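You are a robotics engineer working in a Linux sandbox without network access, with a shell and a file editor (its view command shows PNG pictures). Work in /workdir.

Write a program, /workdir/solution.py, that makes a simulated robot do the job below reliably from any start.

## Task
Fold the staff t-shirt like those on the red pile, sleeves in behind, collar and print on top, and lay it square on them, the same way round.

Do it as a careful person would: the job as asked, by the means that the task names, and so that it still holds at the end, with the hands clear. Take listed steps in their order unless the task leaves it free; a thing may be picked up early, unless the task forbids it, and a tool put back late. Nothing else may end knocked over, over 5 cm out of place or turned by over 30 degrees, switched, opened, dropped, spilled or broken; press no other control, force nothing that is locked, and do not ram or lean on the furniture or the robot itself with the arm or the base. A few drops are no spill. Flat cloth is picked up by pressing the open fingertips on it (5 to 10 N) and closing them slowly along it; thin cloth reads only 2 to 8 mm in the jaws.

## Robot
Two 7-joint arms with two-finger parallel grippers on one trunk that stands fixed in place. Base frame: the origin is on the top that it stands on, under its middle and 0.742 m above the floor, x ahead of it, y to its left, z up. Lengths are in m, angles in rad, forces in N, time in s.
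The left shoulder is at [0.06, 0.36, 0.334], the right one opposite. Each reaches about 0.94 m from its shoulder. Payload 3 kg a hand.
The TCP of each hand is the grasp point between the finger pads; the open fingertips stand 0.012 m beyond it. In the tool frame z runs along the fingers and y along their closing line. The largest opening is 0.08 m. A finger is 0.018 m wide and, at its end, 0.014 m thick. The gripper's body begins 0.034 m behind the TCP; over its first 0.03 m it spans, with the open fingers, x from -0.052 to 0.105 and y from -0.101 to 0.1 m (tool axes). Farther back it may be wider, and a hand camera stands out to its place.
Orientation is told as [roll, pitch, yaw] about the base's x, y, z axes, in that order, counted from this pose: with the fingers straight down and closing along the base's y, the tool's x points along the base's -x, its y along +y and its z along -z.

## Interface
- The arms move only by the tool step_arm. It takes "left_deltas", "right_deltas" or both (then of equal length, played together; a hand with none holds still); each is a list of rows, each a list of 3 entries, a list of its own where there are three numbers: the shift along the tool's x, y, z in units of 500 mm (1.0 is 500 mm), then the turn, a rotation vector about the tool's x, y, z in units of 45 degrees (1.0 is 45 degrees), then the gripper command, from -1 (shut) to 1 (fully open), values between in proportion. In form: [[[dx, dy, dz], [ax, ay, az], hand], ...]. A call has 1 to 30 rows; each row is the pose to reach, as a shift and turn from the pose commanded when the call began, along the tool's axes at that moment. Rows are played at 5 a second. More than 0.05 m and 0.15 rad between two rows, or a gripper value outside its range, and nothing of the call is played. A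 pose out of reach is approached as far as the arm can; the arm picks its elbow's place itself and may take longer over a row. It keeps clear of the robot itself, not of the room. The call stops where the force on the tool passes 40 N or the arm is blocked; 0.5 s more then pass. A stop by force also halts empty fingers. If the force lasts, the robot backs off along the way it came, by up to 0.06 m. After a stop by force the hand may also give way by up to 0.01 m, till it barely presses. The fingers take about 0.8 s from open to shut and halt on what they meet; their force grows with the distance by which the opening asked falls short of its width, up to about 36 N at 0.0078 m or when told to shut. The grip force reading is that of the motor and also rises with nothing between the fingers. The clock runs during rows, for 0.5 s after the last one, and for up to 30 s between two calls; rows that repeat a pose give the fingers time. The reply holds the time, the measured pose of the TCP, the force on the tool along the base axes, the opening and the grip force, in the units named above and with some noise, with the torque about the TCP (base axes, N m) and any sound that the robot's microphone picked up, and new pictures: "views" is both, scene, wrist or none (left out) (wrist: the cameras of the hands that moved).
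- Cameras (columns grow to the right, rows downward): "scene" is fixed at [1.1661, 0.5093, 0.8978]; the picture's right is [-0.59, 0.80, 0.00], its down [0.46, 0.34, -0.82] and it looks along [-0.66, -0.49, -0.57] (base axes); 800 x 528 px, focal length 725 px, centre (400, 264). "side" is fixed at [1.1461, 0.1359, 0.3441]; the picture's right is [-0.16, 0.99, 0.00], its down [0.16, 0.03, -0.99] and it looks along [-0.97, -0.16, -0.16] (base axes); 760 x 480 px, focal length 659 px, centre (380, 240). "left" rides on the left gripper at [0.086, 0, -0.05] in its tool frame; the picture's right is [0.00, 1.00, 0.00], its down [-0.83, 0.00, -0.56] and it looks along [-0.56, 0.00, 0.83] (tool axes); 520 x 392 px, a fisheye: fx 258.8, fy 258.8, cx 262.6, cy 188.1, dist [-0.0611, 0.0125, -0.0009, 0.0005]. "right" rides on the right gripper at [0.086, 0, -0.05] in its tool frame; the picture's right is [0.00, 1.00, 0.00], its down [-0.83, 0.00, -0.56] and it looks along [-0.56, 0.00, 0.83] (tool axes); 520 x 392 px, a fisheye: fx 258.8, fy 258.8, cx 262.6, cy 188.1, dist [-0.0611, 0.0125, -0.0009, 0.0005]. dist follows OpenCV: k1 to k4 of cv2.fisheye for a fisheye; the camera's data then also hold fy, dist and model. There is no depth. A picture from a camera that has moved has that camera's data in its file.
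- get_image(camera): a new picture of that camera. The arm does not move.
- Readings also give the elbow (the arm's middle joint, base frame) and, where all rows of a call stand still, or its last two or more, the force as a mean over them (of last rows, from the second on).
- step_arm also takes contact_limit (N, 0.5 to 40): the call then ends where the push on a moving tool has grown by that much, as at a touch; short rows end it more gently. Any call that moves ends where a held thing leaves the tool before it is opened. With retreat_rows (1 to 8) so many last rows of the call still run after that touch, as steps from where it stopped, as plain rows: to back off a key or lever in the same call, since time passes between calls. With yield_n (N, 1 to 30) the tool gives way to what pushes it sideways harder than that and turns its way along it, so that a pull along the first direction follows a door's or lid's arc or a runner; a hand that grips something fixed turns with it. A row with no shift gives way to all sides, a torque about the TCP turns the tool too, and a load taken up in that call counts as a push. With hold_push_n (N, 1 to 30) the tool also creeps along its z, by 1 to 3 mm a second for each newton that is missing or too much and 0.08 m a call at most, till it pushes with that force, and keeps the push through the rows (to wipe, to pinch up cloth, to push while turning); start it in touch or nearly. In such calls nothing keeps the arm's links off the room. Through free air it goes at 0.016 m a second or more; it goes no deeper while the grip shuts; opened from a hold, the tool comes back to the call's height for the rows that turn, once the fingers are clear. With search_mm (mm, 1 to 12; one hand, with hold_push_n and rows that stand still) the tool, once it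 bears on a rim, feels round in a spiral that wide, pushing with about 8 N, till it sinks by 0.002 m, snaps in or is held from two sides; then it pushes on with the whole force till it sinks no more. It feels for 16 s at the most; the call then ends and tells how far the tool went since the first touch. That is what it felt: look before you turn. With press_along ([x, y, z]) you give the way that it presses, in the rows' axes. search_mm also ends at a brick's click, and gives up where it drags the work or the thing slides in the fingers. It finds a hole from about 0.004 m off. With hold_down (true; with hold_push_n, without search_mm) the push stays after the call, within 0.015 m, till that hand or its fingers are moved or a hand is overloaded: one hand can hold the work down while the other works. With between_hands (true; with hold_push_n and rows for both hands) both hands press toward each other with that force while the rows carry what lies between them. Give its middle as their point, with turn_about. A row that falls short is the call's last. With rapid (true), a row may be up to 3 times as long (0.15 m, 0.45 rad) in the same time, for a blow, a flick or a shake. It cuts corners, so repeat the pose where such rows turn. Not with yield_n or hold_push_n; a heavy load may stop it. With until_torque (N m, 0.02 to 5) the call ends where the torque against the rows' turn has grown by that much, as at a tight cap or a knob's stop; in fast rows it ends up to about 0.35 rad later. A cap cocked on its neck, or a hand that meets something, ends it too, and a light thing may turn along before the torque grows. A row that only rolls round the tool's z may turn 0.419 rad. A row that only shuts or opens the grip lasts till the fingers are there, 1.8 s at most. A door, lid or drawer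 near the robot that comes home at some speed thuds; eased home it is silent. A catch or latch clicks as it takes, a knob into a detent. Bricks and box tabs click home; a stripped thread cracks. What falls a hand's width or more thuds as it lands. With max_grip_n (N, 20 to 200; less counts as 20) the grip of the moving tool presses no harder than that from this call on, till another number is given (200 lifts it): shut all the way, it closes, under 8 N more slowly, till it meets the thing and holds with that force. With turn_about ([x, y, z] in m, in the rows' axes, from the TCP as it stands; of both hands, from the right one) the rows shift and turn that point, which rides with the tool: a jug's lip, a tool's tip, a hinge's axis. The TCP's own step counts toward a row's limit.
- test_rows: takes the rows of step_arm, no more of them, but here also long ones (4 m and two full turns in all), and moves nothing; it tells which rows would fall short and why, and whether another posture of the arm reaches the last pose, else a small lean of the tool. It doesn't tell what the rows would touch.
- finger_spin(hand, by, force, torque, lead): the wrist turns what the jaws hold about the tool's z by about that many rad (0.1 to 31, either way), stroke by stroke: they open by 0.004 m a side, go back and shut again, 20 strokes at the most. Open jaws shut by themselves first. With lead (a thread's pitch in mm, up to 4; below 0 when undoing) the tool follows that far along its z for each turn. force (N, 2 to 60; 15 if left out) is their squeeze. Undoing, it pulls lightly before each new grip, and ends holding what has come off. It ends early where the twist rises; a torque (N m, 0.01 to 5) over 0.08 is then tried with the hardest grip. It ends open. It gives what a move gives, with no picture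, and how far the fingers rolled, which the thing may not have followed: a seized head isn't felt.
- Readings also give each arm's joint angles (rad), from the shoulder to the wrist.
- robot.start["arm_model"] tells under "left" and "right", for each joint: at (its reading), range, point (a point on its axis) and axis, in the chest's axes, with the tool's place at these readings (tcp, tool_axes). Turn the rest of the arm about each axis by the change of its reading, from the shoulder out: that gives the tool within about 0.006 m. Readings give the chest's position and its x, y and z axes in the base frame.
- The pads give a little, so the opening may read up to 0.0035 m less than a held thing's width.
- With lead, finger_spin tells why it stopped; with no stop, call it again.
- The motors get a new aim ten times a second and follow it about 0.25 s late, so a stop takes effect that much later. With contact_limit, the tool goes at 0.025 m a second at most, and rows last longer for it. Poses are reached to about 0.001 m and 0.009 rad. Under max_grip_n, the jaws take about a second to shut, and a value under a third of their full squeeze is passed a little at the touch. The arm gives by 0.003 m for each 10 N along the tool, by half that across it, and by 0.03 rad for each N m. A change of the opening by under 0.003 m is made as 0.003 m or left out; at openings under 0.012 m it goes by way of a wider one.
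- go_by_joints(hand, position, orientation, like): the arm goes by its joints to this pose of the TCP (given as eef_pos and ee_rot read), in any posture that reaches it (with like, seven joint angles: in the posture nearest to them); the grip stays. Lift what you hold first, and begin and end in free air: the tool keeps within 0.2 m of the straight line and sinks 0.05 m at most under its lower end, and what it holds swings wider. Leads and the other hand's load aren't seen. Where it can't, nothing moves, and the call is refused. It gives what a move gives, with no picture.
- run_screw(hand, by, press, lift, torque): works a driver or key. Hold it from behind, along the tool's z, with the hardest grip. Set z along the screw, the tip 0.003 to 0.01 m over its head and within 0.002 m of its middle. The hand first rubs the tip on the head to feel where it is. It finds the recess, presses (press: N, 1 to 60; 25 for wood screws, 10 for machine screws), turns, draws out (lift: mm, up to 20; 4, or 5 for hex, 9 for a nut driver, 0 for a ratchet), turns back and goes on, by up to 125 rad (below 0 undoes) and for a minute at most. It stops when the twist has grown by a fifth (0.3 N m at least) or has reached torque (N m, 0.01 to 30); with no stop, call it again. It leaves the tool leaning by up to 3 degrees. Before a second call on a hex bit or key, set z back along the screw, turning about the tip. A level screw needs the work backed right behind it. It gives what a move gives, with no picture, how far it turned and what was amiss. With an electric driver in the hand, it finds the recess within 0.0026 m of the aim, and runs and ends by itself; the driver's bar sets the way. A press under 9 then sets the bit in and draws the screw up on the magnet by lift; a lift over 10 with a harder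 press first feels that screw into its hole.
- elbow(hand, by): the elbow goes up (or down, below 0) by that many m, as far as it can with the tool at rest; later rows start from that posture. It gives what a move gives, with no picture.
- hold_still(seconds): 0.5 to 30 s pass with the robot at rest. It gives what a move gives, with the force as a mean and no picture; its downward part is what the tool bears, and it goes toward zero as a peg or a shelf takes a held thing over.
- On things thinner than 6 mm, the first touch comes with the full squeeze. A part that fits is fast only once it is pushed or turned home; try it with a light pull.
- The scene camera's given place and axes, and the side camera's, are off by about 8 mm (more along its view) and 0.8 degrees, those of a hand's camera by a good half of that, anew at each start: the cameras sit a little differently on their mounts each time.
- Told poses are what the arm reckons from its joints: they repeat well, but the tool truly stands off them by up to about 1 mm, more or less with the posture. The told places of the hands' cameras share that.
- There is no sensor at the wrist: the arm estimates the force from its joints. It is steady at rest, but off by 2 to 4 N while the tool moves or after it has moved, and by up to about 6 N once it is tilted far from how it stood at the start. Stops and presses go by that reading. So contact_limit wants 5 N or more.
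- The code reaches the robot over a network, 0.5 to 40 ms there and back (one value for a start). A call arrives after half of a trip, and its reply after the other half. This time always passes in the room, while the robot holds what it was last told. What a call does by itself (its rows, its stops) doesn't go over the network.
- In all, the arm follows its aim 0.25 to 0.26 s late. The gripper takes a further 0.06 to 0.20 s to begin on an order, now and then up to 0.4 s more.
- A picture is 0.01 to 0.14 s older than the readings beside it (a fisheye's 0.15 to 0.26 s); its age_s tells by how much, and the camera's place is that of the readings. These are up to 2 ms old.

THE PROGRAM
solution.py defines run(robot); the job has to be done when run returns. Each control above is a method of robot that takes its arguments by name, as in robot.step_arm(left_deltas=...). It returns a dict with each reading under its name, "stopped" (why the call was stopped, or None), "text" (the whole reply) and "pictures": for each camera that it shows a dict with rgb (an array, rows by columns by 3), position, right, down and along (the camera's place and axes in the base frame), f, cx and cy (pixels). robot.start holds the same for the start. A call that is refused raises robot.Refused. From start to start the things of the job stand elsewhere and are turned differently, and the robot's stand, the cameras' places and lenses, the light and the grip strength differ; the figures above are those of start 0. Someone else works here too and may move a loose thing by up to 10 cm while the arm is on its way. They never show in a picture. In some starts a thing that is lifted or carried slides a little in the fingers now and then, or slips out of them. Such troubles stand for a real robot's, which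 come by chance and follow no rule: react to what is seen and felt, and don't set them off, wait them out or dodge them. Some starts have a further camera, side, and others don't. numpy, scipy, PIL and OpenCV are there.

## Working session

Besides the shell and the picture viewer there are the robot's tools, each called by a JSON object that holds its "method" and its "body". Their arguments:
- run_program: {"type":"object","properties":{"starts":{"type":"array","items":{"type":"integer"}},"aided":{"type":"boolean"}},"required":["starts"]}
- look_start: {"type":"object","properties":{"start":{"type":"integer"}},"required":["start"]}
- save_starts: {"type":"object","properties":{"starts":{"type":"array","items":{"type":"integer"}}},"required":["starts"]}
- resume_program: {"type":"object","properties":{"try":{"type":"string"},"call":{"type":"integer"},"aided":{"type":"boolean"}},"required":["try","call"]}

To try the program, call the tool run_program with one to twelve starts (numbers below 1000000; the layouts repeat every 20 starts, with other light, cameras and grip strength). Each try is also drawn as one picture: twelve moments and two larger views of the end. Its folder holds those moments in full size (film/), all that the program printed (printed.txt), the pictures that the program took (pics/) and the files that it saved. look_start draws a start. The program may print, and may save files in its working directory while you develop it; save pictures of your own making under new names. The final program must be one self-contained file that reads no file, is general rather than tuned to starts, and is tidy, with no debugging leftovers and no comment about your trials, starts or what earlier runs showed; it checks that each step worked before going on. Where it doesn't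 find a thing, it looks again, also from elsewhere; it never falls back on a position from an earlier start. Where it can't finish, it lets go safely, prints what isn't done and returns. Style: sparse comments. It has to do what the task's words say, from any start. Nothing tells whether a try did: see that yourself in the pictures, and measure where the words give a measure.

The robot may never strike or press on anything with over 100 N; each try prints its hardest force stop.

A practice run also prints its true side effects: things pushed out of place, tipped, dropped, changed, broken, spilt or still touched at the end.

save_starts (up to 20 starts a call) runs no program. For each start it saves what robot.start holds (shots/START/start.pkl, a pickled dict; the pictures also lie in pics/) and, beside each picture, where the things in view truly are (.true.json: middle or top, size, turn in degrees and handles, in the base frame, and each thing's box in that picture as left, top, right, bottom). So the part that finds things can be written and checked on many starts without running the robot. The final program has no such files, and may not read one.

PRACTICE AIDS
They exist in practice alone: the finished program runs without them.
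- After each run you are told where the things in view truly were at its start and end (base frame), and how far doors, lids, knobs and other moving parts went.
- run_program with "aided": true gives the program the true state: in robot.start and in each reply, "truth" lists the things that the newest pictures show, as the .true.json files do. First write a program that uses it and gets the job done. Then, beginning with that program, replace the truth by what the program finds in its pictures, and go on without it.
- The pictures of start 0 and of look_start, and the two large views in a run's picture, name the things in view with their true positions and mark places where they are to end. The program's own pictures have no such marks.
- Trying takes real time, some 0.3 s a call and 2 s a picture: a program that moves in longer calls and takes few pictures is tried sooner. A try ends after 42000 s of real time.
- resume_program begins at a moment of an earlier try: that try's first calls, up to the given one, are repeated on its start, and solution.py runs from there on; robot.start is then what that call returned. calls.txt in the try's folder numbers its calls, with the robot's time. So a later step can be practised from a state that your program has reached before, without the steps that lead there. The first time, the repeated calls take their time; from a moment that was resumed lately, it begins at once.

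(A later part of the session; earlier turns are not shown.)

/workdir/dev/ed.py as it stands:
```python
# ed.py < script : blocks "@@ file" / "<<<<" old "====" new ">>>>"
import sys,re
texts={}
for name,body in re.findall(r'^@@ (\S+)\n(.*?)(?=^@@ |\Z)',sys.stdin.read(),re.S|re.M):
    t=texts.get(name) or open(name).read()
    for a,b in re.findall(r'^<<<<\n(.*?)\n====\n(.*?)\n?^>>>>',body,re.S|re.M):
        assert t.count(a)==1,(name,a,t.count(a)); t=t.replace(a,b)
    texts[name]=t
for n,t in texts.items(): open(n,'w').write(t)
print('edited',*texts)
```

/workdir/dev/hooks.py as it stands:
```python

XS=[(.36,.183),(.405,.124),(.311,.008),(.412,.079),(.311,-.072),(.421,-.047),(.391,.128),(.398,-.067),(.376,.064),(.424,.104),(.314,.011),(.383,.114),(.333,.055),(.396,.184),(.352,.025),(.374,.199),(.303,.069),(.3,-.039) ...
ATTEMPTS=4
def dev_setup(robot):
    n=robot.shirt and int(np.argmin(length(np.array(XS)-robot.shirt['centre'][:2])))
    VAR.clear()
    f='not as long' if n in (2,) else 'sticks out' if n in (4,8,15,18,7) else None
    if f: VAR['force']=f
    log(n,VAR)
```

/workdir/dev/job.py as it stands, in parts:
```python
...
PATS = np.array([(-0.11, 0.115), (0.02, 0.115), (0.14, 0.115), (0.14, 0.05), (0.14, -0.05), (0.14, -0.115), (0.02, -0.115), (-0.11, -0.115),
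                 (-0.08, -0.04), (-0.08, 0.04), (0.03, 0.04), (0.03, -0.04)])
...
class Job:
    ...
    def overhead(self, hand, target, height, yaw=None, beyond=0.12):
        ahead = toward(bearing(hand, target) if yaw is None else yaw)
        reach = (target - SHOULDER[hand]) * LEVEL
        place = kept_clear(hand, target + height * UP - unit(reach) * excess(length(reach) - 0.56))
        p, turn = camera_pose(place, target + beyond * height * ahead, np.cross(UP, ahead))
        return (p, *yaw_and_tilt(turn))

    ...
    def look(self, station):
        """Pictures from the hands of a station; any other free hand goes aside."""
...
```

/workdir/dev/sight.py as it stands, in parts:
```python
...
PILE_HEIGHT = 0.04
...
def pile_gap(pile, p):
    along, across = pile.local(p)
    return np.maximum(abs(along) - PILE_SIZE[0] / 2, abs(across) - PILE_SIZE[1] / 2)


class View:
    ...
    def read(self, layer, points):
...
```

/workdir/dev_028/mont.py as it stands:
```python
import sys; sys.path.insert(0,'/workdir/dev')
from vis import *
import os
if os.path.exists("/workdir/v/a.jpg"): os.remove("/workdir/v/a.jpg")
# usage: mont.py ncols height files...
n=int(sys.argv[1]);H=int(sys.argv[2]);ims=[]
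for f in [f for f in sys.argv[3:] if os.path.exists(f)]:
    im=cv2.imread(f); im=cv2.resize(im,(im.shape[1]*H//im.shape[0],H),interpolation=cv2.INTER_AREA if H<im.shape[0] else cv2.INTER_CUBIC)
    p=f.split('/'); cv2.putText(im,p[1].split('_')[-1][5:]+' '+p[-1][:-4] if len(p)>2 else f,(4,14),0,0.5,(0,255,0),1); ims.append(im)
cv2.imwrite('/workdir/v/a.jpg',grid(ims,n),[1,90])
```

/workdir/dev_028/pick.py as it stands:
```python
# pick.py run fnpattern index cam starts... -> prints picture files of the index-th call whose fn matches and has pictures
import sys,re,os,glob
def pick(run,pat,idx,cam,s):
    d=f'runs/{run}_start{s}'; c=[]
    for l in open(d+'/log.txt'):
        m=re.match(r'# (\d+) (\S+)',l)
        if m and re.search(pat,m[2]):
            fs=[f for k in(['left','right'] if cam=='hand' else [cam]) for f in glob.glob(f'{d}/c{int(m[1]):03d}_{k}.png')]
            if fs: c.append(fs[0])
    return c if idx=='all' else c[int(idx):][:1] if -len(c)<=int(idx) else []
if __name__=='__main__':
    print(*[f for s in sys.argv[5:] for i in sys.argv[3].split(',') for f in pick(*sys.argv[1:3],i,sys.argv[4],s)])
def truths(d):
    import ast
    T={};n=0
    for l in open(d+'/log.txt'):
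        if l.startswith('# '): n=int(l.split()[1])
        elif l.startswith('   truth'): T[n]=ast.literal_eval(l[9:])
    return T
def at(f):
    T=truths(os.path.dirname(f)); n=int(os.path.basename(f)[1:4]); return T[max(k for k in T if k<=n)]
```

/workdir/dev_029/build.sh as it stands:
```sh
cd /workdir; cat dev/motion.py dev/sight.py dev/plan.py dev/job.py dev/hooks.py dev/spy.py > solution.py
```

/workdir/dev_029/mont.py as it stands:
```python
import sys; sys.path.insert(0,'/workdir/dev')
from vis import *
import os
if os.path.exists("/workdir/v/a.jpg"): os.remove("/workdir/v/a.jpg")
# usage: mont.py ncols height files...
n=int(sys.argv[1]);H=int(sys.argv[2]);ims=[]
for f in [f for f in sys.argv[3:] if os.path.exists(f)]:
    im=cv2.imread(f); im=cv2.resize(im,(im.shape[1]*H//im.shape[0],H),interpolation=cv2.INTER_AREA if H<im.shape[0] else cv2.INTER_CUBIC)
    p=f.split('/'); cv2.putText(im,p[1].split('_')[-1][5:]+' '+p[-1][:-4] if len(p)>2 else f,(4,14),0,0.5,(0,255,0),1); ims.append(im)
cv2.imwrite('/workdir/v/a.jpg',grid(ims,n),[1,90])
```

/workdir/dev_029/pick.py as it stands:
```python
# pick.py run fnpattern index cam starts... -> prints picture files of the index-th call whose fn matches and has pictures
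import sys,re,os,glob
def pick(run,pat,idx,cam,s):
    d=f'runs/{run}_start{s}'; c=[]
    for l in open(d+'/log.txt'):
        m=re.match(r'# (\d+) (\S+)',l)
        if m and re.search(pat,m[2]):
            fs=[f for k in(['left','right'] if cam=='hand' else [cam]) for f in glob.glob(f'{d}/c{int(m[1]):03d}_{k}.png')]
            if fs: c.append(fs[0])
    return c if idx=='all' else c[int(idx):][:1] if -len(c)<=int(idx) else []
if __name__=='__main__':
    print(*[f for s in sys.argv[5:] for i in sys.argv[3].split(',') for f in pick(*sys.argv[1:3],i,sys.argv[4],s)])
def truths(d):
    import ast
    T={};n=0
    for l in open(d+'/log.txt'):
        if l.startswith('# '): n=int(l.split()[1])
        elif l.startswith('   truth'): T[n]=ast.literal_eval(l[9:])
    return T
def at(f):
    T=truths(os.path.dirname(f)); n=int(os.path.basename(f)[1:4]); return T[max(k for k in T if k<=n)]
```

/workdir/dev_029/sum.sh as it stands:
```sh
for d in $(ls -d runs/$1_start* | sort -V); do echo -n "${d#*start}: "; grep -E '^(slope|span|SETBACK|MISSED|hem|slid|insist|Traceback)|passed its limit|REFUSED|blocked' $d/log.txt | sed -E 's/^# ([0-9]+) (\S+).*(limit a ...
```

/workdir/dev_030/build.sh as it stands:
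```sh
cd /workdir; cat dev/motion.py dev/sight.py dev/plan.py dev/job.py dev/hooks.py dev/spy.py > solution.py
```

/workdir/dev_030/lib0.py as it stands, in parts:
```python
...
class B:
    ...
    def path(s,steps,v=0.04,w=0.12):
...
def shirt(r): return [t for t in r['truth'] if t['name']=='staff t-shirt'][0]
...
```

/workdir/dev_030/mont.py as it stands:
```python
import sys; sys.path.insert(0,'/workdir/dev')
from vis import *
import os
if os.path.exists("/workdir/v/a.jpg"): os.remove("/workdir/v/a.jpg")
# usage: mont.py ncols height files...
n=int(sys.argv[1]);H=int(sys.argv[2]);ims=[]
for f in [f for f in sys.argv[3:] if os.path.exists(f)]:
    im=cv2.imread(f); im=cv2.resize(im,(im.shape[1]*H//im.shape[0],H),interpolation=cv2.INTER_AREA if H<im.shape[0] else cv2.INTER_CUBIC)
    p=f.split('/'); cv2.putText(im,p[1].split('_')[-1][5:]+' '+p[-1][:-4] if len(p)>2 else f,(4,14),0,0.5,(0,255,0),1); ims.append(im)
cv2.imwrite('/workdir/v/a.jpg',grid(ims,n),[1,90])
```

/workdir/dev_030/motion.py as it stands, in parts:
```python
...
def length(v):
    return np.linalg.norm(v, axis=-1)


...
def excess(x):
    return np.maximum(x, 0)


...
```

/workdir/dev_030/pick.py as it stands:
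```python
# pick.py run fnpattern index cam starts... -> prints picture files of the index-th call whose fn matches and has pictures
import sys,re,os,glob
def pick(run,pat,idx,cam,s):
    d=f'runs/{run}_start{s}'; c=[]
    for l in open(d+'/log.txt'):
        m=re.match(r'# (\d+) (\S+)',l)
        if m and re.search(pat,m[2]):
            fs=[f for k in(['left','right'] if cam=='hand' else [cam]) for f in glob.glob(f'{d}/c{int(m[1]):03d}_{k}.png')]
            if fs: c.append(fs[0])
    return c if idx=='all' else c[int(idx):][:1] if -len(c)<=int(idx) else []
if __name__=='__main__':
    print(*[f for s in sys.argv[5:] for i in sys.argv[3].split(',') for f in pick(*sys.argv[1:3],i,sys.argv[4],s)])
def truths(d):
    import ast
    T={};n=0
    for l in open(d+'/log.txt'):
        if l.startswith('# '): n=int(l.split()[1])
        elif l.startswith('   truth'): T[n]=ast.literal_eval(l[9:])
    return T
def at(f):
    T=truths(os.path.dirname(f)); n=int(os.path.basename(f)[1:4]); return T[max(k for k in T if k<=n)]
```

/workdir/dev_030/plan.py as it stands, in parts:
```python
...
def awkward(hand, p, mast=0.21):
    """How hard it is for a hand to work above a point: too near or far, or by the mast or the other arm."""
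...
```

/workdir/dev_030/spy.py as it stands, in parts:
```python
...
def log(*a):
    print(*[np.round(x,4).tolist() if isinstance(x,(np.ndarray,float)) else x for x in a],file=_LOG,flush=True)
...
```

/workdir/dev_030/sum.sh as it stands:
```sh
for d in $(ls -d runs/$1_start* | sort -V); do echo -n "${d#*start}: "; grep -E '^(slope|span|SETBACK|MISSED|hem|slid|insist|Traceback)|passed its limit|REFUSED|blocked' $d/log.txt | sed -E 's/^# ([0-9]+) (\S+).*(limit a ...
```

```bash
cd /workdir && python3 - <<'E'
import sys,re,glob,numpy as np; sys.path.insert(0,'dev')
from pick import truths
for d in sorted(glob.glob('runs/03[06]_start*')):
    L=open(d+'/log.txt').read(); T=truths(d); out=[]
    for m in re.finditer(r'\ncorner (\[.*?\])',L):
        n=int(re.findall(r'\n# (\d+)',L[:m.start()])[-1]); c=np.array(T[n]['own_corners']); i=c[:,2].argmin()
        w=re.findall(r'take_lowest/set_jaws t \S+ .*? w(\S+)',L[m.end():])[0]
        out.append('%s%s w%s'%(('H0','H1','S2','S3')[i],np.round(100*(c[i]-eval(m[1]))).astype(int).tolist(),w))
    print(d[5:8],d[-3:],*out)
E
python3 dev/mont.py 4 330 runs/036_start158/c154_right.png runs/036_start158/c155_right.png runs/036_start158/c156_right.png runs/036_start158/c158_scene.png runs/036_start148/c134_right.png runs/036_start148/c135_right.png runs/036_start148/c136_right.png runs/036_start148/c138_scene.png
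```

```text
030 140 H0[1, 0, -1] w0.0036 S2[-3, -1, 1] w0.0026 H0[1, 0, -1] w0.0026 H0[-1, 1, -1] w0.0047 H0[-1, 0, -1] w0.0027
030 141 H0[1, 1, 0] w0.0032 S2[-3, -2, 0] w0.0026 H0[1, -1, -1] w0.0026
030 142 H0[1, 1, 0] w0.0034 H1[1, 0, -1] w0.0036 S3[-2, 9, 1] w0.0 S3[-2, 6, 1] w0.0029 S3[-4, 7, 2] w0.0
030 144 H0[0, 0, -1] w0.0034 S2[-3, 0, -1] w0.0027 H0[0, -1, -1] w0.004 H0[-2, 0, 0] w0.003 S2[-2, 1, -1] w0.0034 H1[0, 1, -1] w0.003
030 145 H0[0, 1, -1] w0.0035 H1[0, -1, -1] w0.0026 S3[-1, 0, -1] w0.0025 S3[-1, 1, -1] w0.0 S3[0, 1, -1] w0.0021
030 147 H0[0, 0, -1] w0.0032 H1[0, 0, -1] w0.0025 S3[-11, 2, -1] w0.0 S3[-11, 3, 0] w0.0 S3[-12, 2, 0] w0.0
030 148 H0[0, -1, -1] w0.0048 S2[-3, 0, 0] w0.0029 H0[1, 0, -1] w0.0035 S2[0, -1, 0] w0.0026 H0[-1, 1, -2] w0.0026 S2[1, 1, -1] w0.0038
030 149 H0[1, 0, -1] w0.0039 S2[1, -3, 1] w0.0 H0[0, 1, -1] w0.0031
030 152 H0[1, 1, 0] w0.0025 H1[0, 0, -1] w0.0025 S3[-1, 1, 0] w0.0031 H0[0, 4, 0] w0.0031 S2[3, 2, -1] w0.0039
030 155 H0[0, 1, -1] w0.0035 S2[-3, -1, -1] w0.0025 H0[-1, 0, -1] w0.0025
030 157 H0[1, 0, 0] w0.0035 H1[0, -1, 0] w0.0027 S3[-1, 0, -1] w0.0024 S3[-1, -2, -1] w0.0038 S3[3, 1, -1] w0.0024
030 158 H0[0, 0, -1] w0.0032 S2[-3, -1, 0] w0.0028 H0[0, 0, -1] w0.0035 H0[0, 0, -1] w0.0036 H0[-1, 1, -1] w0.0041
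036 142 H0[1, 0, 0] w0.0031 S2[1, -3, 0] w0.0025 H0[0, -1, -1] w0.0025
036 144 H0[1, 0, -1] w0.0029 H1[-1, -1, -2] w0.0025 S3[-2, 1, 0] w0.0 H0[1, 0, 0] w0.0025 S2[0, 0, -1] w0.0025
036 147 H0[0, -1, -1] w0.0036 H1[0, 0, -2] w0.0025 S3[-1, -1, 0] w0.0028 S3[3, 12, 0] w0.0043 H1[2, 0, -1] w0.0025 S2[6, 2, 3] w0.0018
036 148 H0[1, 0, -1] w0.003 H1[-1, -1, -1] w0.0026 S3[-10, 1, -1] w0.0 S3[-1, -2, -1] w0.0038 S3[-1, 1, -1] w0.0045
036 155 H0[1, 0, -1] w0.0027 S2[1, 0, 1] w0.0027 H0[0, 1, -1] w0.0035
036 158 H0[1, 0, -1] w0.0031 H1[-1, 1, -1] w0.0027 S3[1, -2, 0] w0.0025 S3[-7, 11, 2] w0.0 S3[-6, 10, 1] w0.0
036 303 H0[1, 0, 0] w0.003
036 314 H0[1, 0, -1] w0.0031
036 326 H0[1, 0, -1] w0.0034 S2[-3, -2, 0] w0.0024 H0[0, 0, -1] w0.0027 S2[3, 1, 0] w0.0044 H0[0, 0, 0] w0.0027 H1[1, 2, 0] w0.0031
036 333 H0[0, 2, -1] w0.003
036 340 H0[1, 0, -1] w0.0032 S2[1, -3, 1] w0.0029 H0[-1, 0, -1] w0.0025
036 361 H0[1, 0, -1] w0.003 H1[-1, -1, -2] w0.0 S3[-1, 1, -1] w0.0039 H0[0, 0, -1] w0.0027 S2[0, -2, 0] w0.0042 H0[0, 1, -1] w0.0027
```

View /workdir/v/a.jpg

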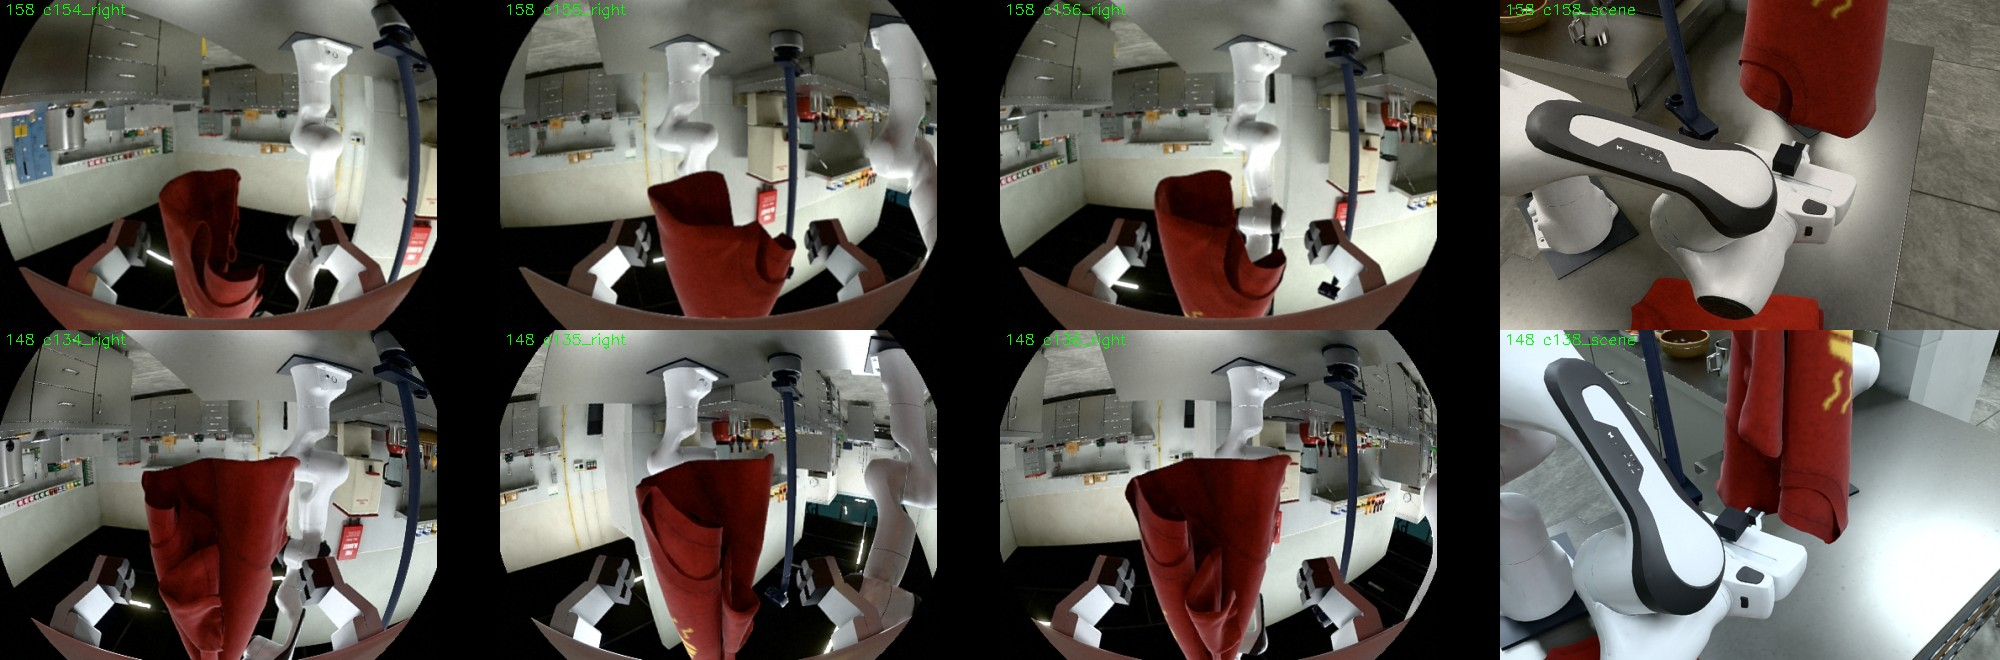

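```bash
cd /workdir && python3 dev/ed.py <<'E'
@@ dev/hooks.py
<<<<
    f='not as long' if n in (2,) else 'sticks out' if n in (4,8,15,18,7) else None
====
    f='not as long' if n in (5,10,13,16) else 'sticks out'
>>>>
<<<<
ATTEMPTS=4
====
ATTEMPTS=3
>>>>
@@ dev/job.py
<<<<
(0.02, -0.115), (-0.11, -0.115),
                 (-0.08, -0.04), (-0.08, 0.04), (0.03, 0.04), (0.03, -0.04)])
====
(0.02, -0.115), (-0.11, -0.115)])
>>>>
<<<<
            if length(p-self.pile(*PATS[8],PILE_HEIGHT))<.001 or length(p-self.pile(*PATS[0],PILE_HEIGHT))<.001: self.look({"right": self.overhead("right", self.pile.origin, 0.5)}); log('midpat')  #dev
            if awkward("right", p) < 0.04:
====
            if awkward("right", p) < 0.04:
>>>>
<<<<
    def pinch_chest(self):
        """Hung by the right of its chest, a folded shirt has the left sleeve's corner lowest."""
====
    def pinch_fold(self):
        """Hung by the right end of its fold, a folded shirt has the left sleeve's corner lowest."""
>>>>
<<<<
shirt(0.22, np.linspace(-0.09, -0.04, 11))
====
shirt(0.315, np.linspace(-0.105, -0.04, 14))
>>>>
<<<<
        spot = spots[excess(0.07 - np.maximum(gap, -2.5 * gap)).argmin()]
====
        spot = spots[0 if gap[0] < -0.005 else excess(0.07 - gap).argmin()]
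>>>>
<<<<
self.pinch_chest() if
====
self.pinch_fold() if
>>>>
<<<<
the right of its chest lies on the left.
====
the right end of its fold lies on the left.
>>>>
E
sh dev/build.sh; timeout 500 python3 dev/fake.py 5 9 2>&1 | cut -c1-220 | head
```

```text
edited dev/hooks.py dev/job.py
Attempt 1: FORCED the halved shirt is not as long as the pile.
5 290 135 18.6
Attempt 1: FORCED the shirt sticks out over the pile.
9 364 172 23.4
```

```bash
cd /workdir && python3 dev/ed.py <<'E'
@@ dev/job.py
<<<<
        gap = pile_gap(self.pile, spots)
        spot = spots[0 if gap[0] < -0.005 else excess(0.07 - gap).argmin()]
====
        spot = spots[excess(0.07 - pile_gap(self.pile, spots)).round(3).argmin()]
>>>>
E
sh dev/build.sh; python3 -c "import solution"
```

```text
edited dev/job.py
```

{"method": "run_program", "body": {"starts": [165,169,170,171,172,176,177,179,163,166,173,174], "aided": true}}

```text
start 165: the program ran to its end; ended at 305 s after 120 calls; force stops 0; side effects: none; picture: runs/037_start165/film.png
truly, at the start (base frame, m): staff t-shirt middle [0.421, -0.047, 0.043], its own corners (two of the hem, then the upper outer ends) [[0.351, 0.016, 0.004], [0.443, -0.042, 0.001], [0.274, -0.074, 0.011], [0.418, 0.045, 0.0]], the middle of its top edge [0.472, -0.149, 0.004], 12% lying open; folded staff t-shirt middle [0.56, -0.357, 0.029], turned 132.0 degrees; folded staff t-shirt middle [0.56, -0.349, 0.009], turned 130.0 degrees
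truly, at the end (base frame, m): staff t-shirt middle [0.395, -0.054, 0.041], its own corners (two of the hem, then the upper outer ends) [[0.394, -0.062, 0.003], [0.31, -0.129, 0.001], [0.427, -0.01, 0.0], [0.464, -0.12, 0.003]], the middle of its top edge [0.471, -0.04, 0.02], 12% lying open
Attempt 1: FORCED the halved shirt is not as long as the pile.
Attempt 2: the shirt did not spread out.
Attempt 3: the hanging corner was missed.
Not done: the shirt does not lie neatly folded on the pile.

start 169: the program ran to its end; ended at 459 s after 190 calls; force stops 0; side effects: none; picture: runs/037_start169/film.png
truly, at the start (base frame, m): staff t-shirt middle [0.424, 0.104, 0.039], its own corners (two of the hem, then the upper outer ends) [[0.421, 0.198, 0.0], [0.442, 0.092, -0.003], [0.303, 0.192, 0.007], [0.488, 0.169, -0.004]], the middle of its top edge [0.384, -0.004, 0.0], 12% lying open; folded staff t-shirt middle [0.355, -0.214, 0.025], turned 81.0 degrees; folded staff t-shirt middle [0.361, -0.209, 0.005], turned 79.0 degrees
truly, at the end (base frame, m): staff t-shirt middle [0.38, -0.219, 0.045], its own corners (two of the hem, then the upper outer ends) [[0.288, -0.194, 0.04], [0.283, -0.148, 0.05], [0.297, -0.265, 0.044], [0.327, -0.129, 0.036]], the middle of its top edge [0.183, -0.191, 0.036], 30% lying open; folded staff t-shirt middle [0.355, -0.214, 0.025], turned 81.0 degrees; folded staff t-shirt middle [0.361, -0.209, 0.005], turned 79.0 degrees
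Attempt 1: FORCED the shirt sticks out over the pile.

start 170: the program ran to its end; ended at 326 s after 125 calls; force stops 1, the hardest at 48 N; side effects: none; picture: runs/037_start170/film.png
truly, at the start (base frame, m): staff t-shirt middle [0.314, 0.011, 0.038], its own corners (two of the hem, then the upper outer ends) [[0.237, 0.065, -0.001], [0.335, 0.018, -0.004], [0.172, -0.034, 0.006], [0.3, 0.101, -0.005]], the middle of its top edge [0.377, -0.085, -0.001], 12% lying open; folded staff t-shirt middle [0.54, -0.328, 0.024], turned 136.0 degrees; folded staff t-shirt middle [0.539, -0.32, 0.004], turned 134.0 degrees
truly, at the end (base frame, m): staff t-shirt middle [0.377, -0.104, 0.028], its own corners (two of the hem, then the upper outer ends) [[0.335, -0.054, 0.052], [0.406, -0.097, 0.061], [0.441, -0.124, 0.006], [0.362, -0.147, -0.005]], the middle of its top edge [0.408, -0.088, -0.004], 12% lying open
Attempt 1: FORCED the halved shirt is not as long as the pile.
Attempt 2: the shirt is not in the fingers.
Attempt 3: the shirt did not spread out.
Not done: the shirt does not lie neatly folded on the pile.

start 171: the program ran to its end; ended at 441 s after 188 calls; force stops 0; side effects: none; picture: runs/037_start171/film.png
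truly, at the start (base frame, m): staff t-shirt middle [0.383, 0.114, 0.034], its own corners (two of the hem, then the upper outer ends) [[0.414, 0.025, -0.005], [0.362, 0.12, -0.008], [0.525, 0.066, 0.002], [0.341, 0.033, -0.008]], the middle of its top edge [0.389, 0.229, -0.005], 12% lying open; folded staff t-shirt middle [0.383, -0.163, 0.02], turned 105.0 degrees; folded staff t-shirt middle [0.387, -0.156, 0.0], turned 102.0 degrees
truly, at the end (base frame, m): staff t-shirt middle [0.393, -0.16, 0.04], its own corners (two of the hem, then the upper outer ends) [[0.26, -0.209, 0.031], [0.295, -0.157, 0.046], [0.345, -0.225, 0.039], [0.319, -0.112, 0.031]], the middle of its top edge [0.222, -0.201, 0.032], 28% lying open; folded staff t-shirt middle [0.383, -0.162, 0.02], turned 105.0 degrees; folded staff t-shirt middle [0.387, -0.155, 0.0], turned 102.0 degrees
Attempt 1: FORCED the shirt sticks out over the pile.

start 172: the program ran to its end; ended at 585 s after 241 calls; force stops 0; side effects: none; picture: runs/037_start172/film.png
truly, at the start (base frame, m): staff t-shirt middle [0.333, 0.055, 0.035], its own corners (two of the hem, then the upper outer ends) [[0.25, 0.102, -0.004], [0.353, 0.065, -0.007], [0.195, -0.002, 0.003], [0.31, 0.144, -0.007]], the middle of its top edge [0.405, -0.034, -0.004], 12% lying open; folded staff t-shirt middle [0.595, -0.189, 0.021], turned 155.0 degrees; folded staff t-shirt middle [0.592, -0.182, 0.002], turned 152.0 degrees
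truly, at the end (base frame, m): staff t-shirt middle [0.603, -0.171, 0.041], its own corners (two of the hem, then the upper outer ends) [[0.547, -0.284, 0.04], [0.509, -0.25, 0.036], [0.629, -0.245, 0.042], [0.524, -0.21, 0.032]], the middle of its top edge [0.524, -0.331, 0.033], 29% lying open
Attempt 1: the shirt sticks out over the pile.
Attempt 2: the hem does not lie straight.
Attempt 3: FORCED the shirt sticks out over the pile.
Not done: the shirt does not lie neatly folded on the pile.

start 176: the program ran to its end; ended at 258 s after 103 calls; force stops 0; side effects: none; picture: runs/037_start176/film.png
truly, at the start (base frame, m): staff t-shirt middle [0.303, 0.069, 0.042], its own corners (two of the hem, then the upper outer ends) [[0.219, 0.112, 0.003], [0.322, 0.079, 0.0], [0.167, 0.006, 0.01], [0.277, 0.157, 0.0]], the middle of its top edge [0.378, -0.017, 0.003], 12% lying open; folded staff t-shirt middle [0.558, -0.231, 0.028], turned 157.0 degrees; folded staff t-shirt middle [0.555, -0.224, 0.008], turned 154.0 degrees
truly, at the end (base frame, m): staff t-shirt middle [0.356, -0.065, 0.046], its own corners (two of the hem, then the upper outer ends) [[0.282, -0.045, 0.003], [0.342, -0.052, 0.0], [0.408, -0.118, 0.0], [0.243, -0.116, 0.0]], the middle of its top edge [0.338, 0.004, 0.001], 12% lying open
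Attempt 1: FORCED the halved shirt is not as long as the pile.
Attempt 2: the hanging corner was missed.
Attempt 3: the hanging corner was missed.
Not done: the shirt does not lie neatly folded on the pile.

start 177: the program ran to its end; ended at 431 s after 170 calls; force stops 0; side effects: none; picture: runs/037_start177/film.png
truly, at the start (base frame, m): staff t-shirt middle [0.408, -0.066, 0.037], its own corners (two of the hem, then the upper outer ends) [[0.485, -0.121, -0.002], [0.388, -0.074, -0.005], [0.551, -0.023, 0.005], [0.422, -0.157, -0.005]], the middle of its top edge [0.346, 0.03, -0.002], 12% lying open; folded staff t-shirt middle [0.623, -0.375, 0.023], turned 131.0 degrees; folded staff t-shirt middle [0.623, -0.367, 0.003], turned 129.0 degrees
truly, at the end (base frame, m): staff t-shirt middle [0.564, -0.19, 0.018], its own corners (two of the hem, then the upper outer ends) [[0.514, -0.298, -0.005], [0.616, 0.057, -0.006], [0.321, -0.049, -0.005], [0.606, -0.415, 0.034]], the middle of its top edge [0.544, -0.258, -0.001], 42% lying open
Attempt 1: FORCED the shirt sticks out over the pile.
Attempt 2: the hem does not lie straight.
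Attempt 3: the shirt is not in the fingers.
Not done: the shirt does not lie neatly folded on the pile.

start 179: the program ran to its end; ended at 451 s after 186 calls; force stops 0; side effects: none; picture: runs/037_start179/film.png
truly, at the start (base frame, m): staff t-shirt middle [0.495, 0.132, 0.041], its own corners (two of the hem, then the upper outer ends) [[0.491, 0.227, 0.002], [0.514, 0.121, -0.002], [0.373, 0.218, 0.008], [0.558, 0.199, -0.002]], the middle of its top edge [0.458, 0.024, 0.002], 12% lying open; folded staff t-shirt middle [0.357, -0.151, 0.026], turned 90.0 degrees; folded staff t-shirt middle [0.362, -0.145, 0.007], turned 88.0 degrees
truly, at the end (base frame, m): staff t-shirt middle [0.38, -0.155, 0.048], its own corners (two of the hem, then the upper outer ends) [[0.261, -0.157, 0.038], [0.272, -0.137, 0.046], [0.332, -0.2, 0.05], [0.335, -0.102, 0.037]], the middle of its top edge [0.192, -0.147, 0.038], 29% lying open; folded staff t-shirt middle [0.357, -0.151, 0.026], turned 90.0 degrees; folded staff t-shirt middle [0.362, -0.145, 0.007], turned 88.0 degrees
Attempt 1: FORCED the shirt sticks out over the pile.

start 163: the program ran to its end; ended at 245 s after 97 calls; force stops 0; side effects: none; picture: runs/037_start163/film.png
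truly, at the start (base frame, m): staff t-shirt middle [0.396, 0.178, 0.041], its own corners (two of the hem, then the upper outer ends) [[0.373, 0.27, 0.002], [0.417, 0.17, -0.001], [0.259, 0.237, 0.009], [0.444, 0.256, -0.001]], the middle of its top edge [0.382, 0.065, 0.002], 12% lying open; folded staff t-shirt middle [0.344, -0.167, 0.027], turned 89.0 degrees; folded staff t-shirt middle [0.349, -0.161, 0.008], turned 86.0 degrees
truly, at the end (base frame, m): staff t-shirt middle [0.392, 0.141, 0.049], its own corners (two of the hem, then the upper outer ends) [[0.402, 0.103, -0.001], [0.348, 0.187, -0.001], [0.386, 0.152, 0.002], [0.367, 0.137, 0.129]], the middle of its top edge [0.363, 0.064, 0.022], 12% lying open
Attempt 1: FORCED the halved shirt is not as long as the pile.
Attempt 2: the shirt is not in the fingers.
Attempt 3: the hanging corner was missed.
Not done: the shirt does not lie neatly folded on the pile.

start 166: the program ran to its end; ended at 371 s after 158 calls; force stops 0; side effects: none; picture: runs/037_start166/film.png
truly, at the start (base frame, m): staff t-shirt middle [0.391, 0.128, 0.043], its own corners (two of the hem, then the upper outer ends) [[0.359, 0.217, 0.004], [0.413, 0.122, 0.001], [0.249, 0.173, 0.011], [0.431, 0.21, 0.001]], the middle of its top edge [0.389, 0.014, 0.004], 12% lying open; folded staff t-shirt middle [0.381, -0.168, 0.029], turned 103.0 degrees; folded staff t-shirt middle [0.385, -0.161, 0.01], turned 100.0 degrees
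truly, at the end (base frame, m): staff t-shirt middle [0.368, 0.098, 0.044], its own corners (two of the hem, then the upper outer ends) [[0.325, 0.141, 0.001], [0.425, 0.152, 0.01], [0.306, 0.028, 0.001], [0.426, 0.148, 0.003]], the middle of its top edge [0.318, 0.07, 0.07], 11% lying open
Attempt 1: FORCED the shirt sticks out over the pile.
Attempt 2: the shirt did not spread out.
Attempt 3: the shirt did not spread out.
Not done: the shirt does not lie neatly folded on the pile.

start 173: the program ran to its end; ended at 220 s after 87 calls; force stops 0; side effects: none; picture: runs/037_start173/film.png
truly, at the start (base frame, m): staff t-shirt middle [0.396, 0.184, 0.034], its own corners (two of the hem, then the upper outer ends) [[0.374, 0.276, -0.005], [0.416, 0.176, -0.008], [0.259, 0.245, 0.002], [0.445, 0.261, -0.008]], the middle of its top edge [0.38, 0.071, -0.005], 12% lying open; folded staff t-shirt middle [0.359, -0.103, 0.02], turned 98.0 degrees; folded staff t-shirt middle [0.363, -0.097, 0.0], turned 95.0 degrees
truly, at the end (base frame, m): staff t-shirt middle [0.33, 0.134, 0.027], its own corners (two of the hem, then the upper outer ends) [[0.456, 0.149, -0.006], [0.302, 0.171, -0.008], [0.278, 0.203, 0.011], [0.427, 0.05, 0.02]], the middle of its top edge [0.242, 0.092, -0.008], 14% lying open
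Attempt 1: FORCED the halved shirt is not as long as the pile.
Attempt 2: the shirt is not in the fingers.
Attempt 3: the shirt did not spread out.
Not done: the shirt does not lie neatly folded on the pile.

start 174: the program ran to its end; ended at 368 s after 151 calls; force stops 0; side effects: none; picture: runs/037_start174/film.png
truly, at the start (base frame, m): staff t-shirt middle [0.352, 0.025, 0.038], its own corners (two of the hem, then the upper outer ends) [[0.282, 0.088, -0.001], [0.373, 0.03, -0.004], [0.205, -0.002, 0.006], [0.349, 0.116, -0.004]], the middle of its top edge [0.403, -0.077, -0.001], 12% lying open; folded staff t-shirt middle [0.532, -0.28, 0.024], turned 147.0 degrees; folded staff t-shirt middle [0.53, -0.273, 0.005], turned 144.0 degrees
truly, at the end (base frame, m): staff t-shirt middle [0.485, -0.093, 0.022], its own corners (two of the hem, then the upper outer ends) [[0.785, -0.352, 0.001], [0.399, -0.269, 0.053], [0.271, 0.13, 0.023], [0.346, -0.338, 0.039]], the middle of its top edge [0.331, 0.027, -0.003], 43% lying open
Attempt 1: FORCED the shirt sticks out over the pile.
Attempt 2: the shirt did not spread out.
Attempt 3: the shirt did not spread out.
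Not done: the shirt does not lie neatly folded on the pile.
```

```bash
cd /workdir; sh dev/sum.sh 037 | cut -c1-260; cat > dev/t_corn.py <<'E'
import sys,re,glob,numpy as np; sys.path.insert(0,'dev')
from pick import truths
for d in sorted(glob.glob(f'runs/{sys.argv[1]}_start*')):
    L=open(d+'/log.txt').read(); T=truths(d); out=[]
    for m in re.finditer(r'\ncorner (\[.*?\])',L):
        n=int(re.findall(r'\n# (\d+)',L[:m.start()])[-1]); c=np.array(T[n]['own_corners']); i=c[:,2].argmin()
        out.append('%s(%d)'%(('H0','H1','S2','S3')[i],100*np.diff(np.sort(c[:,2]))[0]))
    print(d[-3:],*out,*re.findall(r'\nswing (.*)',L),sep=' ')
E
python3 dev/t_corn.py 037; python3 dev/end.py 037 | grep -v H0; python3 dev/fin.py 037 end 166 169 171 172 174 177 179
```

```text
163: span .6959;slope .4086;hem [.045, .231];[.0, .0];[.0062, .0033];.015;
   SB 0 FORCED the halved shirt is not as long as the pile;MISSED right;
   SB 1 the shirt is not in the fingers;span .5817;
   SB 2 the hanging corner was missed;
165: slid [.005, .011, -1.683] [-.005, .058, 14.716];span .6869;slope .4525;hem [.068, .227];[.0, .0];[.0058, .0024];.004;
   SB 0 FORCED the halved shirt is not as long as the pile;MISSED right;span .4229;span .7222;
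   SB 1 the shirt did not spread out;
   SB 2 the hanging corner was missed;slid [-.026, -.003, -.983] [-.026, -.003, -.983];
166: span .7157;slope .4304;hem [.042, .229];[.0, .0];[.0002, .0123];.009;[.0061, .0053];[.016, .013, .0045, .0045];
   SB 0 FORCED the shirt sticks out over the pile;span .4665;span .754;
   SB 1 the shirt did not spread out;span .6663;
   SB 2 the shirt did not spread out;
169: span .7023;slope .4099;hem [.093, .238];[.001, .0];[.0123, .0023];.018;[.0134, .0172];[.007, .01, .0075, .0195];
   SB 0 FORCED the shirt sticks out over the pile;span .4666;span .7351;slope .3579;hem [.085, .216];[.0, .0];[.0093, .0152];.008;[.0059, .0126];[.006, .005, .0285, .0215];
170: slid [.002, .006, -.909] [-.0, .029, 7.313];span .701;slope .412;!!42 pinch/set_jaws limit at 48 N;hem [.049, .213];[.0, .0];[.0023, .001];.006;
   SB 0 FORCED the halved shirt is not as long as the pile;MISSED right;span .5334;span .6588;span .7138;
   SB 1 the shirt is not in the fingers;span .7135;
   SB 2 the shirt did not spread out;slid [-.004, -.011, .84] [-.004, -.011, .84];
171: span .7079;slope .4024;hem [.046, .224];[.0, .0];[.0018, .0106];.008;[.0043, .0017];[.008, .016, .0065, .0025];
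   SB 0 FORCED the shirt sticks out over the pile;span .4777;span .7346;slope -.0237;hem [.067, .209];[.0, .0];[.0004, .0119];.011;[.0104, .0144];[.01, .013, -.0005, .0155];
172: span .6925;slope .4074;hem [.05, .222];[.0, .0];[.0013, .0149];.001;[.0067, .0024];[.008, .009, .0295, .0125];
   SB 0 the shirt sticks out over the pile;span .4817;span .7311;slope .1666;hem [nan, nan];[.025, .025];
   SB 1 the hem does not lie straight;span .4119;span .7272;slope .3455;hem [.054, .226];[.0, .0];[.0, .0073];.002;[.0003, .0039];[.012, .011, .0145, .0135];
   SB 2 FORCED the shirt sticks out over the pile;
173: span .6961;slope .3891;hem [.055, .222];[.0, .0];[.0027, .0071];.005;
   SB 0 FORCED the halved shirt is not as long as the pile;MISSED right;
   SB 1 the shirt is not in the fingers;span .711;
   SB 2 the shirt did not spread out;
174: span .7019;slope .4443;hem [.071, .227];[.0, .0];[.0015, .0089];.005;[.0064, .0053];[.006, .006, .0045, .0175];
   SB 0 FORCED the shirt sticks out over the pile;MISSED right;span .4771;span .7373;
   SB 1 the shirt did not spread out;span .7264;
   SB 2 the shirt did not spread out;
176: span .6973;slope .4217;hem [.065, .228];[.0, .0];[.0005, .0207];.009;
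   SB 0 FORCED the halved shirt is not as long as the pile;MISSED right;
   SB 1 the hanging corner was missed;
   SB 2 the hanging corner was missed;
177: slid [.015, .021, -5.913] [-.014, .099, 21.586];span .7106;slope .4484;hem [.074, .237];[.0, .0];[.0061, .0032];.017;[.0097, .0125];[.009, .002, .0015, .0175];
   SB 0 FORCED the shirt sticks out over the pile;span .4721;span .7279;slope .3898;hem [nan, nan];[.025, .025];
   SB 1 the hem does not lie straight;MISSED right;
   SB 2 the shirt is not in the fingers;slid [.0, .0, .0] [.0, .0, .0];
179: span .6955;slope .4099;hem [.072, .243];[.0, .0];[.0008, .0041];.002;[.0017, .0133];[.004, .012, .0135, .0145];
   SB 0 FORCED the shirt sticks out over the pile;span .4784;span .7525;slope .3959;hem [.055, .229];[.0, .0];[.006, .0041];.004;[.0037, .0072];[.003, .015, .0165, .0165];
163 H0(9) S3(7) H1(10) left 1 0.0507
165 H0(10) S2(3) H0(8) H1(6) left 1 0.0642 left 2 0.0107
166 H0(10) S2(6) H0(9) H0(12) left 1 0.0618 left 2 -0.0179 left 2 0.0095
169 H0(9) S2(7) H0(7) left 1 0.0691 left 1 0.0585
170 H0(10) H1(0) S3(6) H1(1) H1(2) left 1 0.0582 right 1 0.0366 right 2 0.0334
171 H0(9) S2(8) H0(7) left 1 0.0663 left 1 0.0941
172 H0(9) S2(7) H0(6) S2(8) H0(11) left 1 0.0669 left 2 -0.0294 left 2 0.0198
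173 H0(9) H0(14) left 1 0.0601 left 1 0.0531
174 H0(10) S2(7) H0(8) H0(14) left 1 0.066 left 1 0.0395 left 2 -0.0132
176 H0(10) S2(3) S2(3) left 1 0.0779
177 H0(9) S2(5) H0(7) left 1 0.0631 left 2 0.0329
179 H0(9) S2(7) H0(7) left 1 0.0558 left 1 0.0394
166 (-15.1,-11.4,1.2) ( 16.9,-13.4,1.4) ( 17.5, 12.2,1.2) (-13.9, 13.8,1.4) N (-15.4,  0.1,0.2) C (  1.8,  0.2,1.1) top 4.1
169 (-16.9,-13.6,1.0) ( 17.7,-11.8,1.0) ( 18.1, 12.2,1.5) (-15.5, 12.5,0.6) N (-16.9, -0.5,0.1) C (  1.6, -0.4,1.1) top 3.3
171 (-15.1, 13.8,0.4) (-15.8,-13.6,0.8) ( 16.8,-13.8,2.7) ( 18.5, 13.1,1.9) N (-12.7,  0.8,0.1) C (  2.0, -0.4,1.1) top 4.0
172 (-15.4, 14.2,0.4) (-14.7,-13.8,0.1) ( 19.7,-11.7,1.8) ( 18.3, 13.4,2.0) N (-15.9, -0.0,0.2) C (  2.5,  0.1,1.1) top 3.1
174 (-14.4, 14.0,0.0) (-16.5,-13.5,0.7) ( 16.5,-12.2,1.0) ( 17.9, 12.9,1.2) N (-16.7,  0.2,0.2) C (  1.1, -0.0,1.1) top 3.8
177 (-14.9, 14.3,1.5) (-16.6,-13.3,0.8) ( 17.1,-12.4,0.7) ( 18.1, 12.9,2.0) N (-16.4,  0.1,0.2) C (  1.4,  0.3,1.1) top 3.2
179 (-14.6, 14.0,0.2) (-16.3,-13.4,1.1) ( 17.9,-14.3,1.6) ( 18.6, 12.4,1.1) N (-16.3, -0.1,0.2) C (  2.1, -0.4,1.1) top 3.2
```

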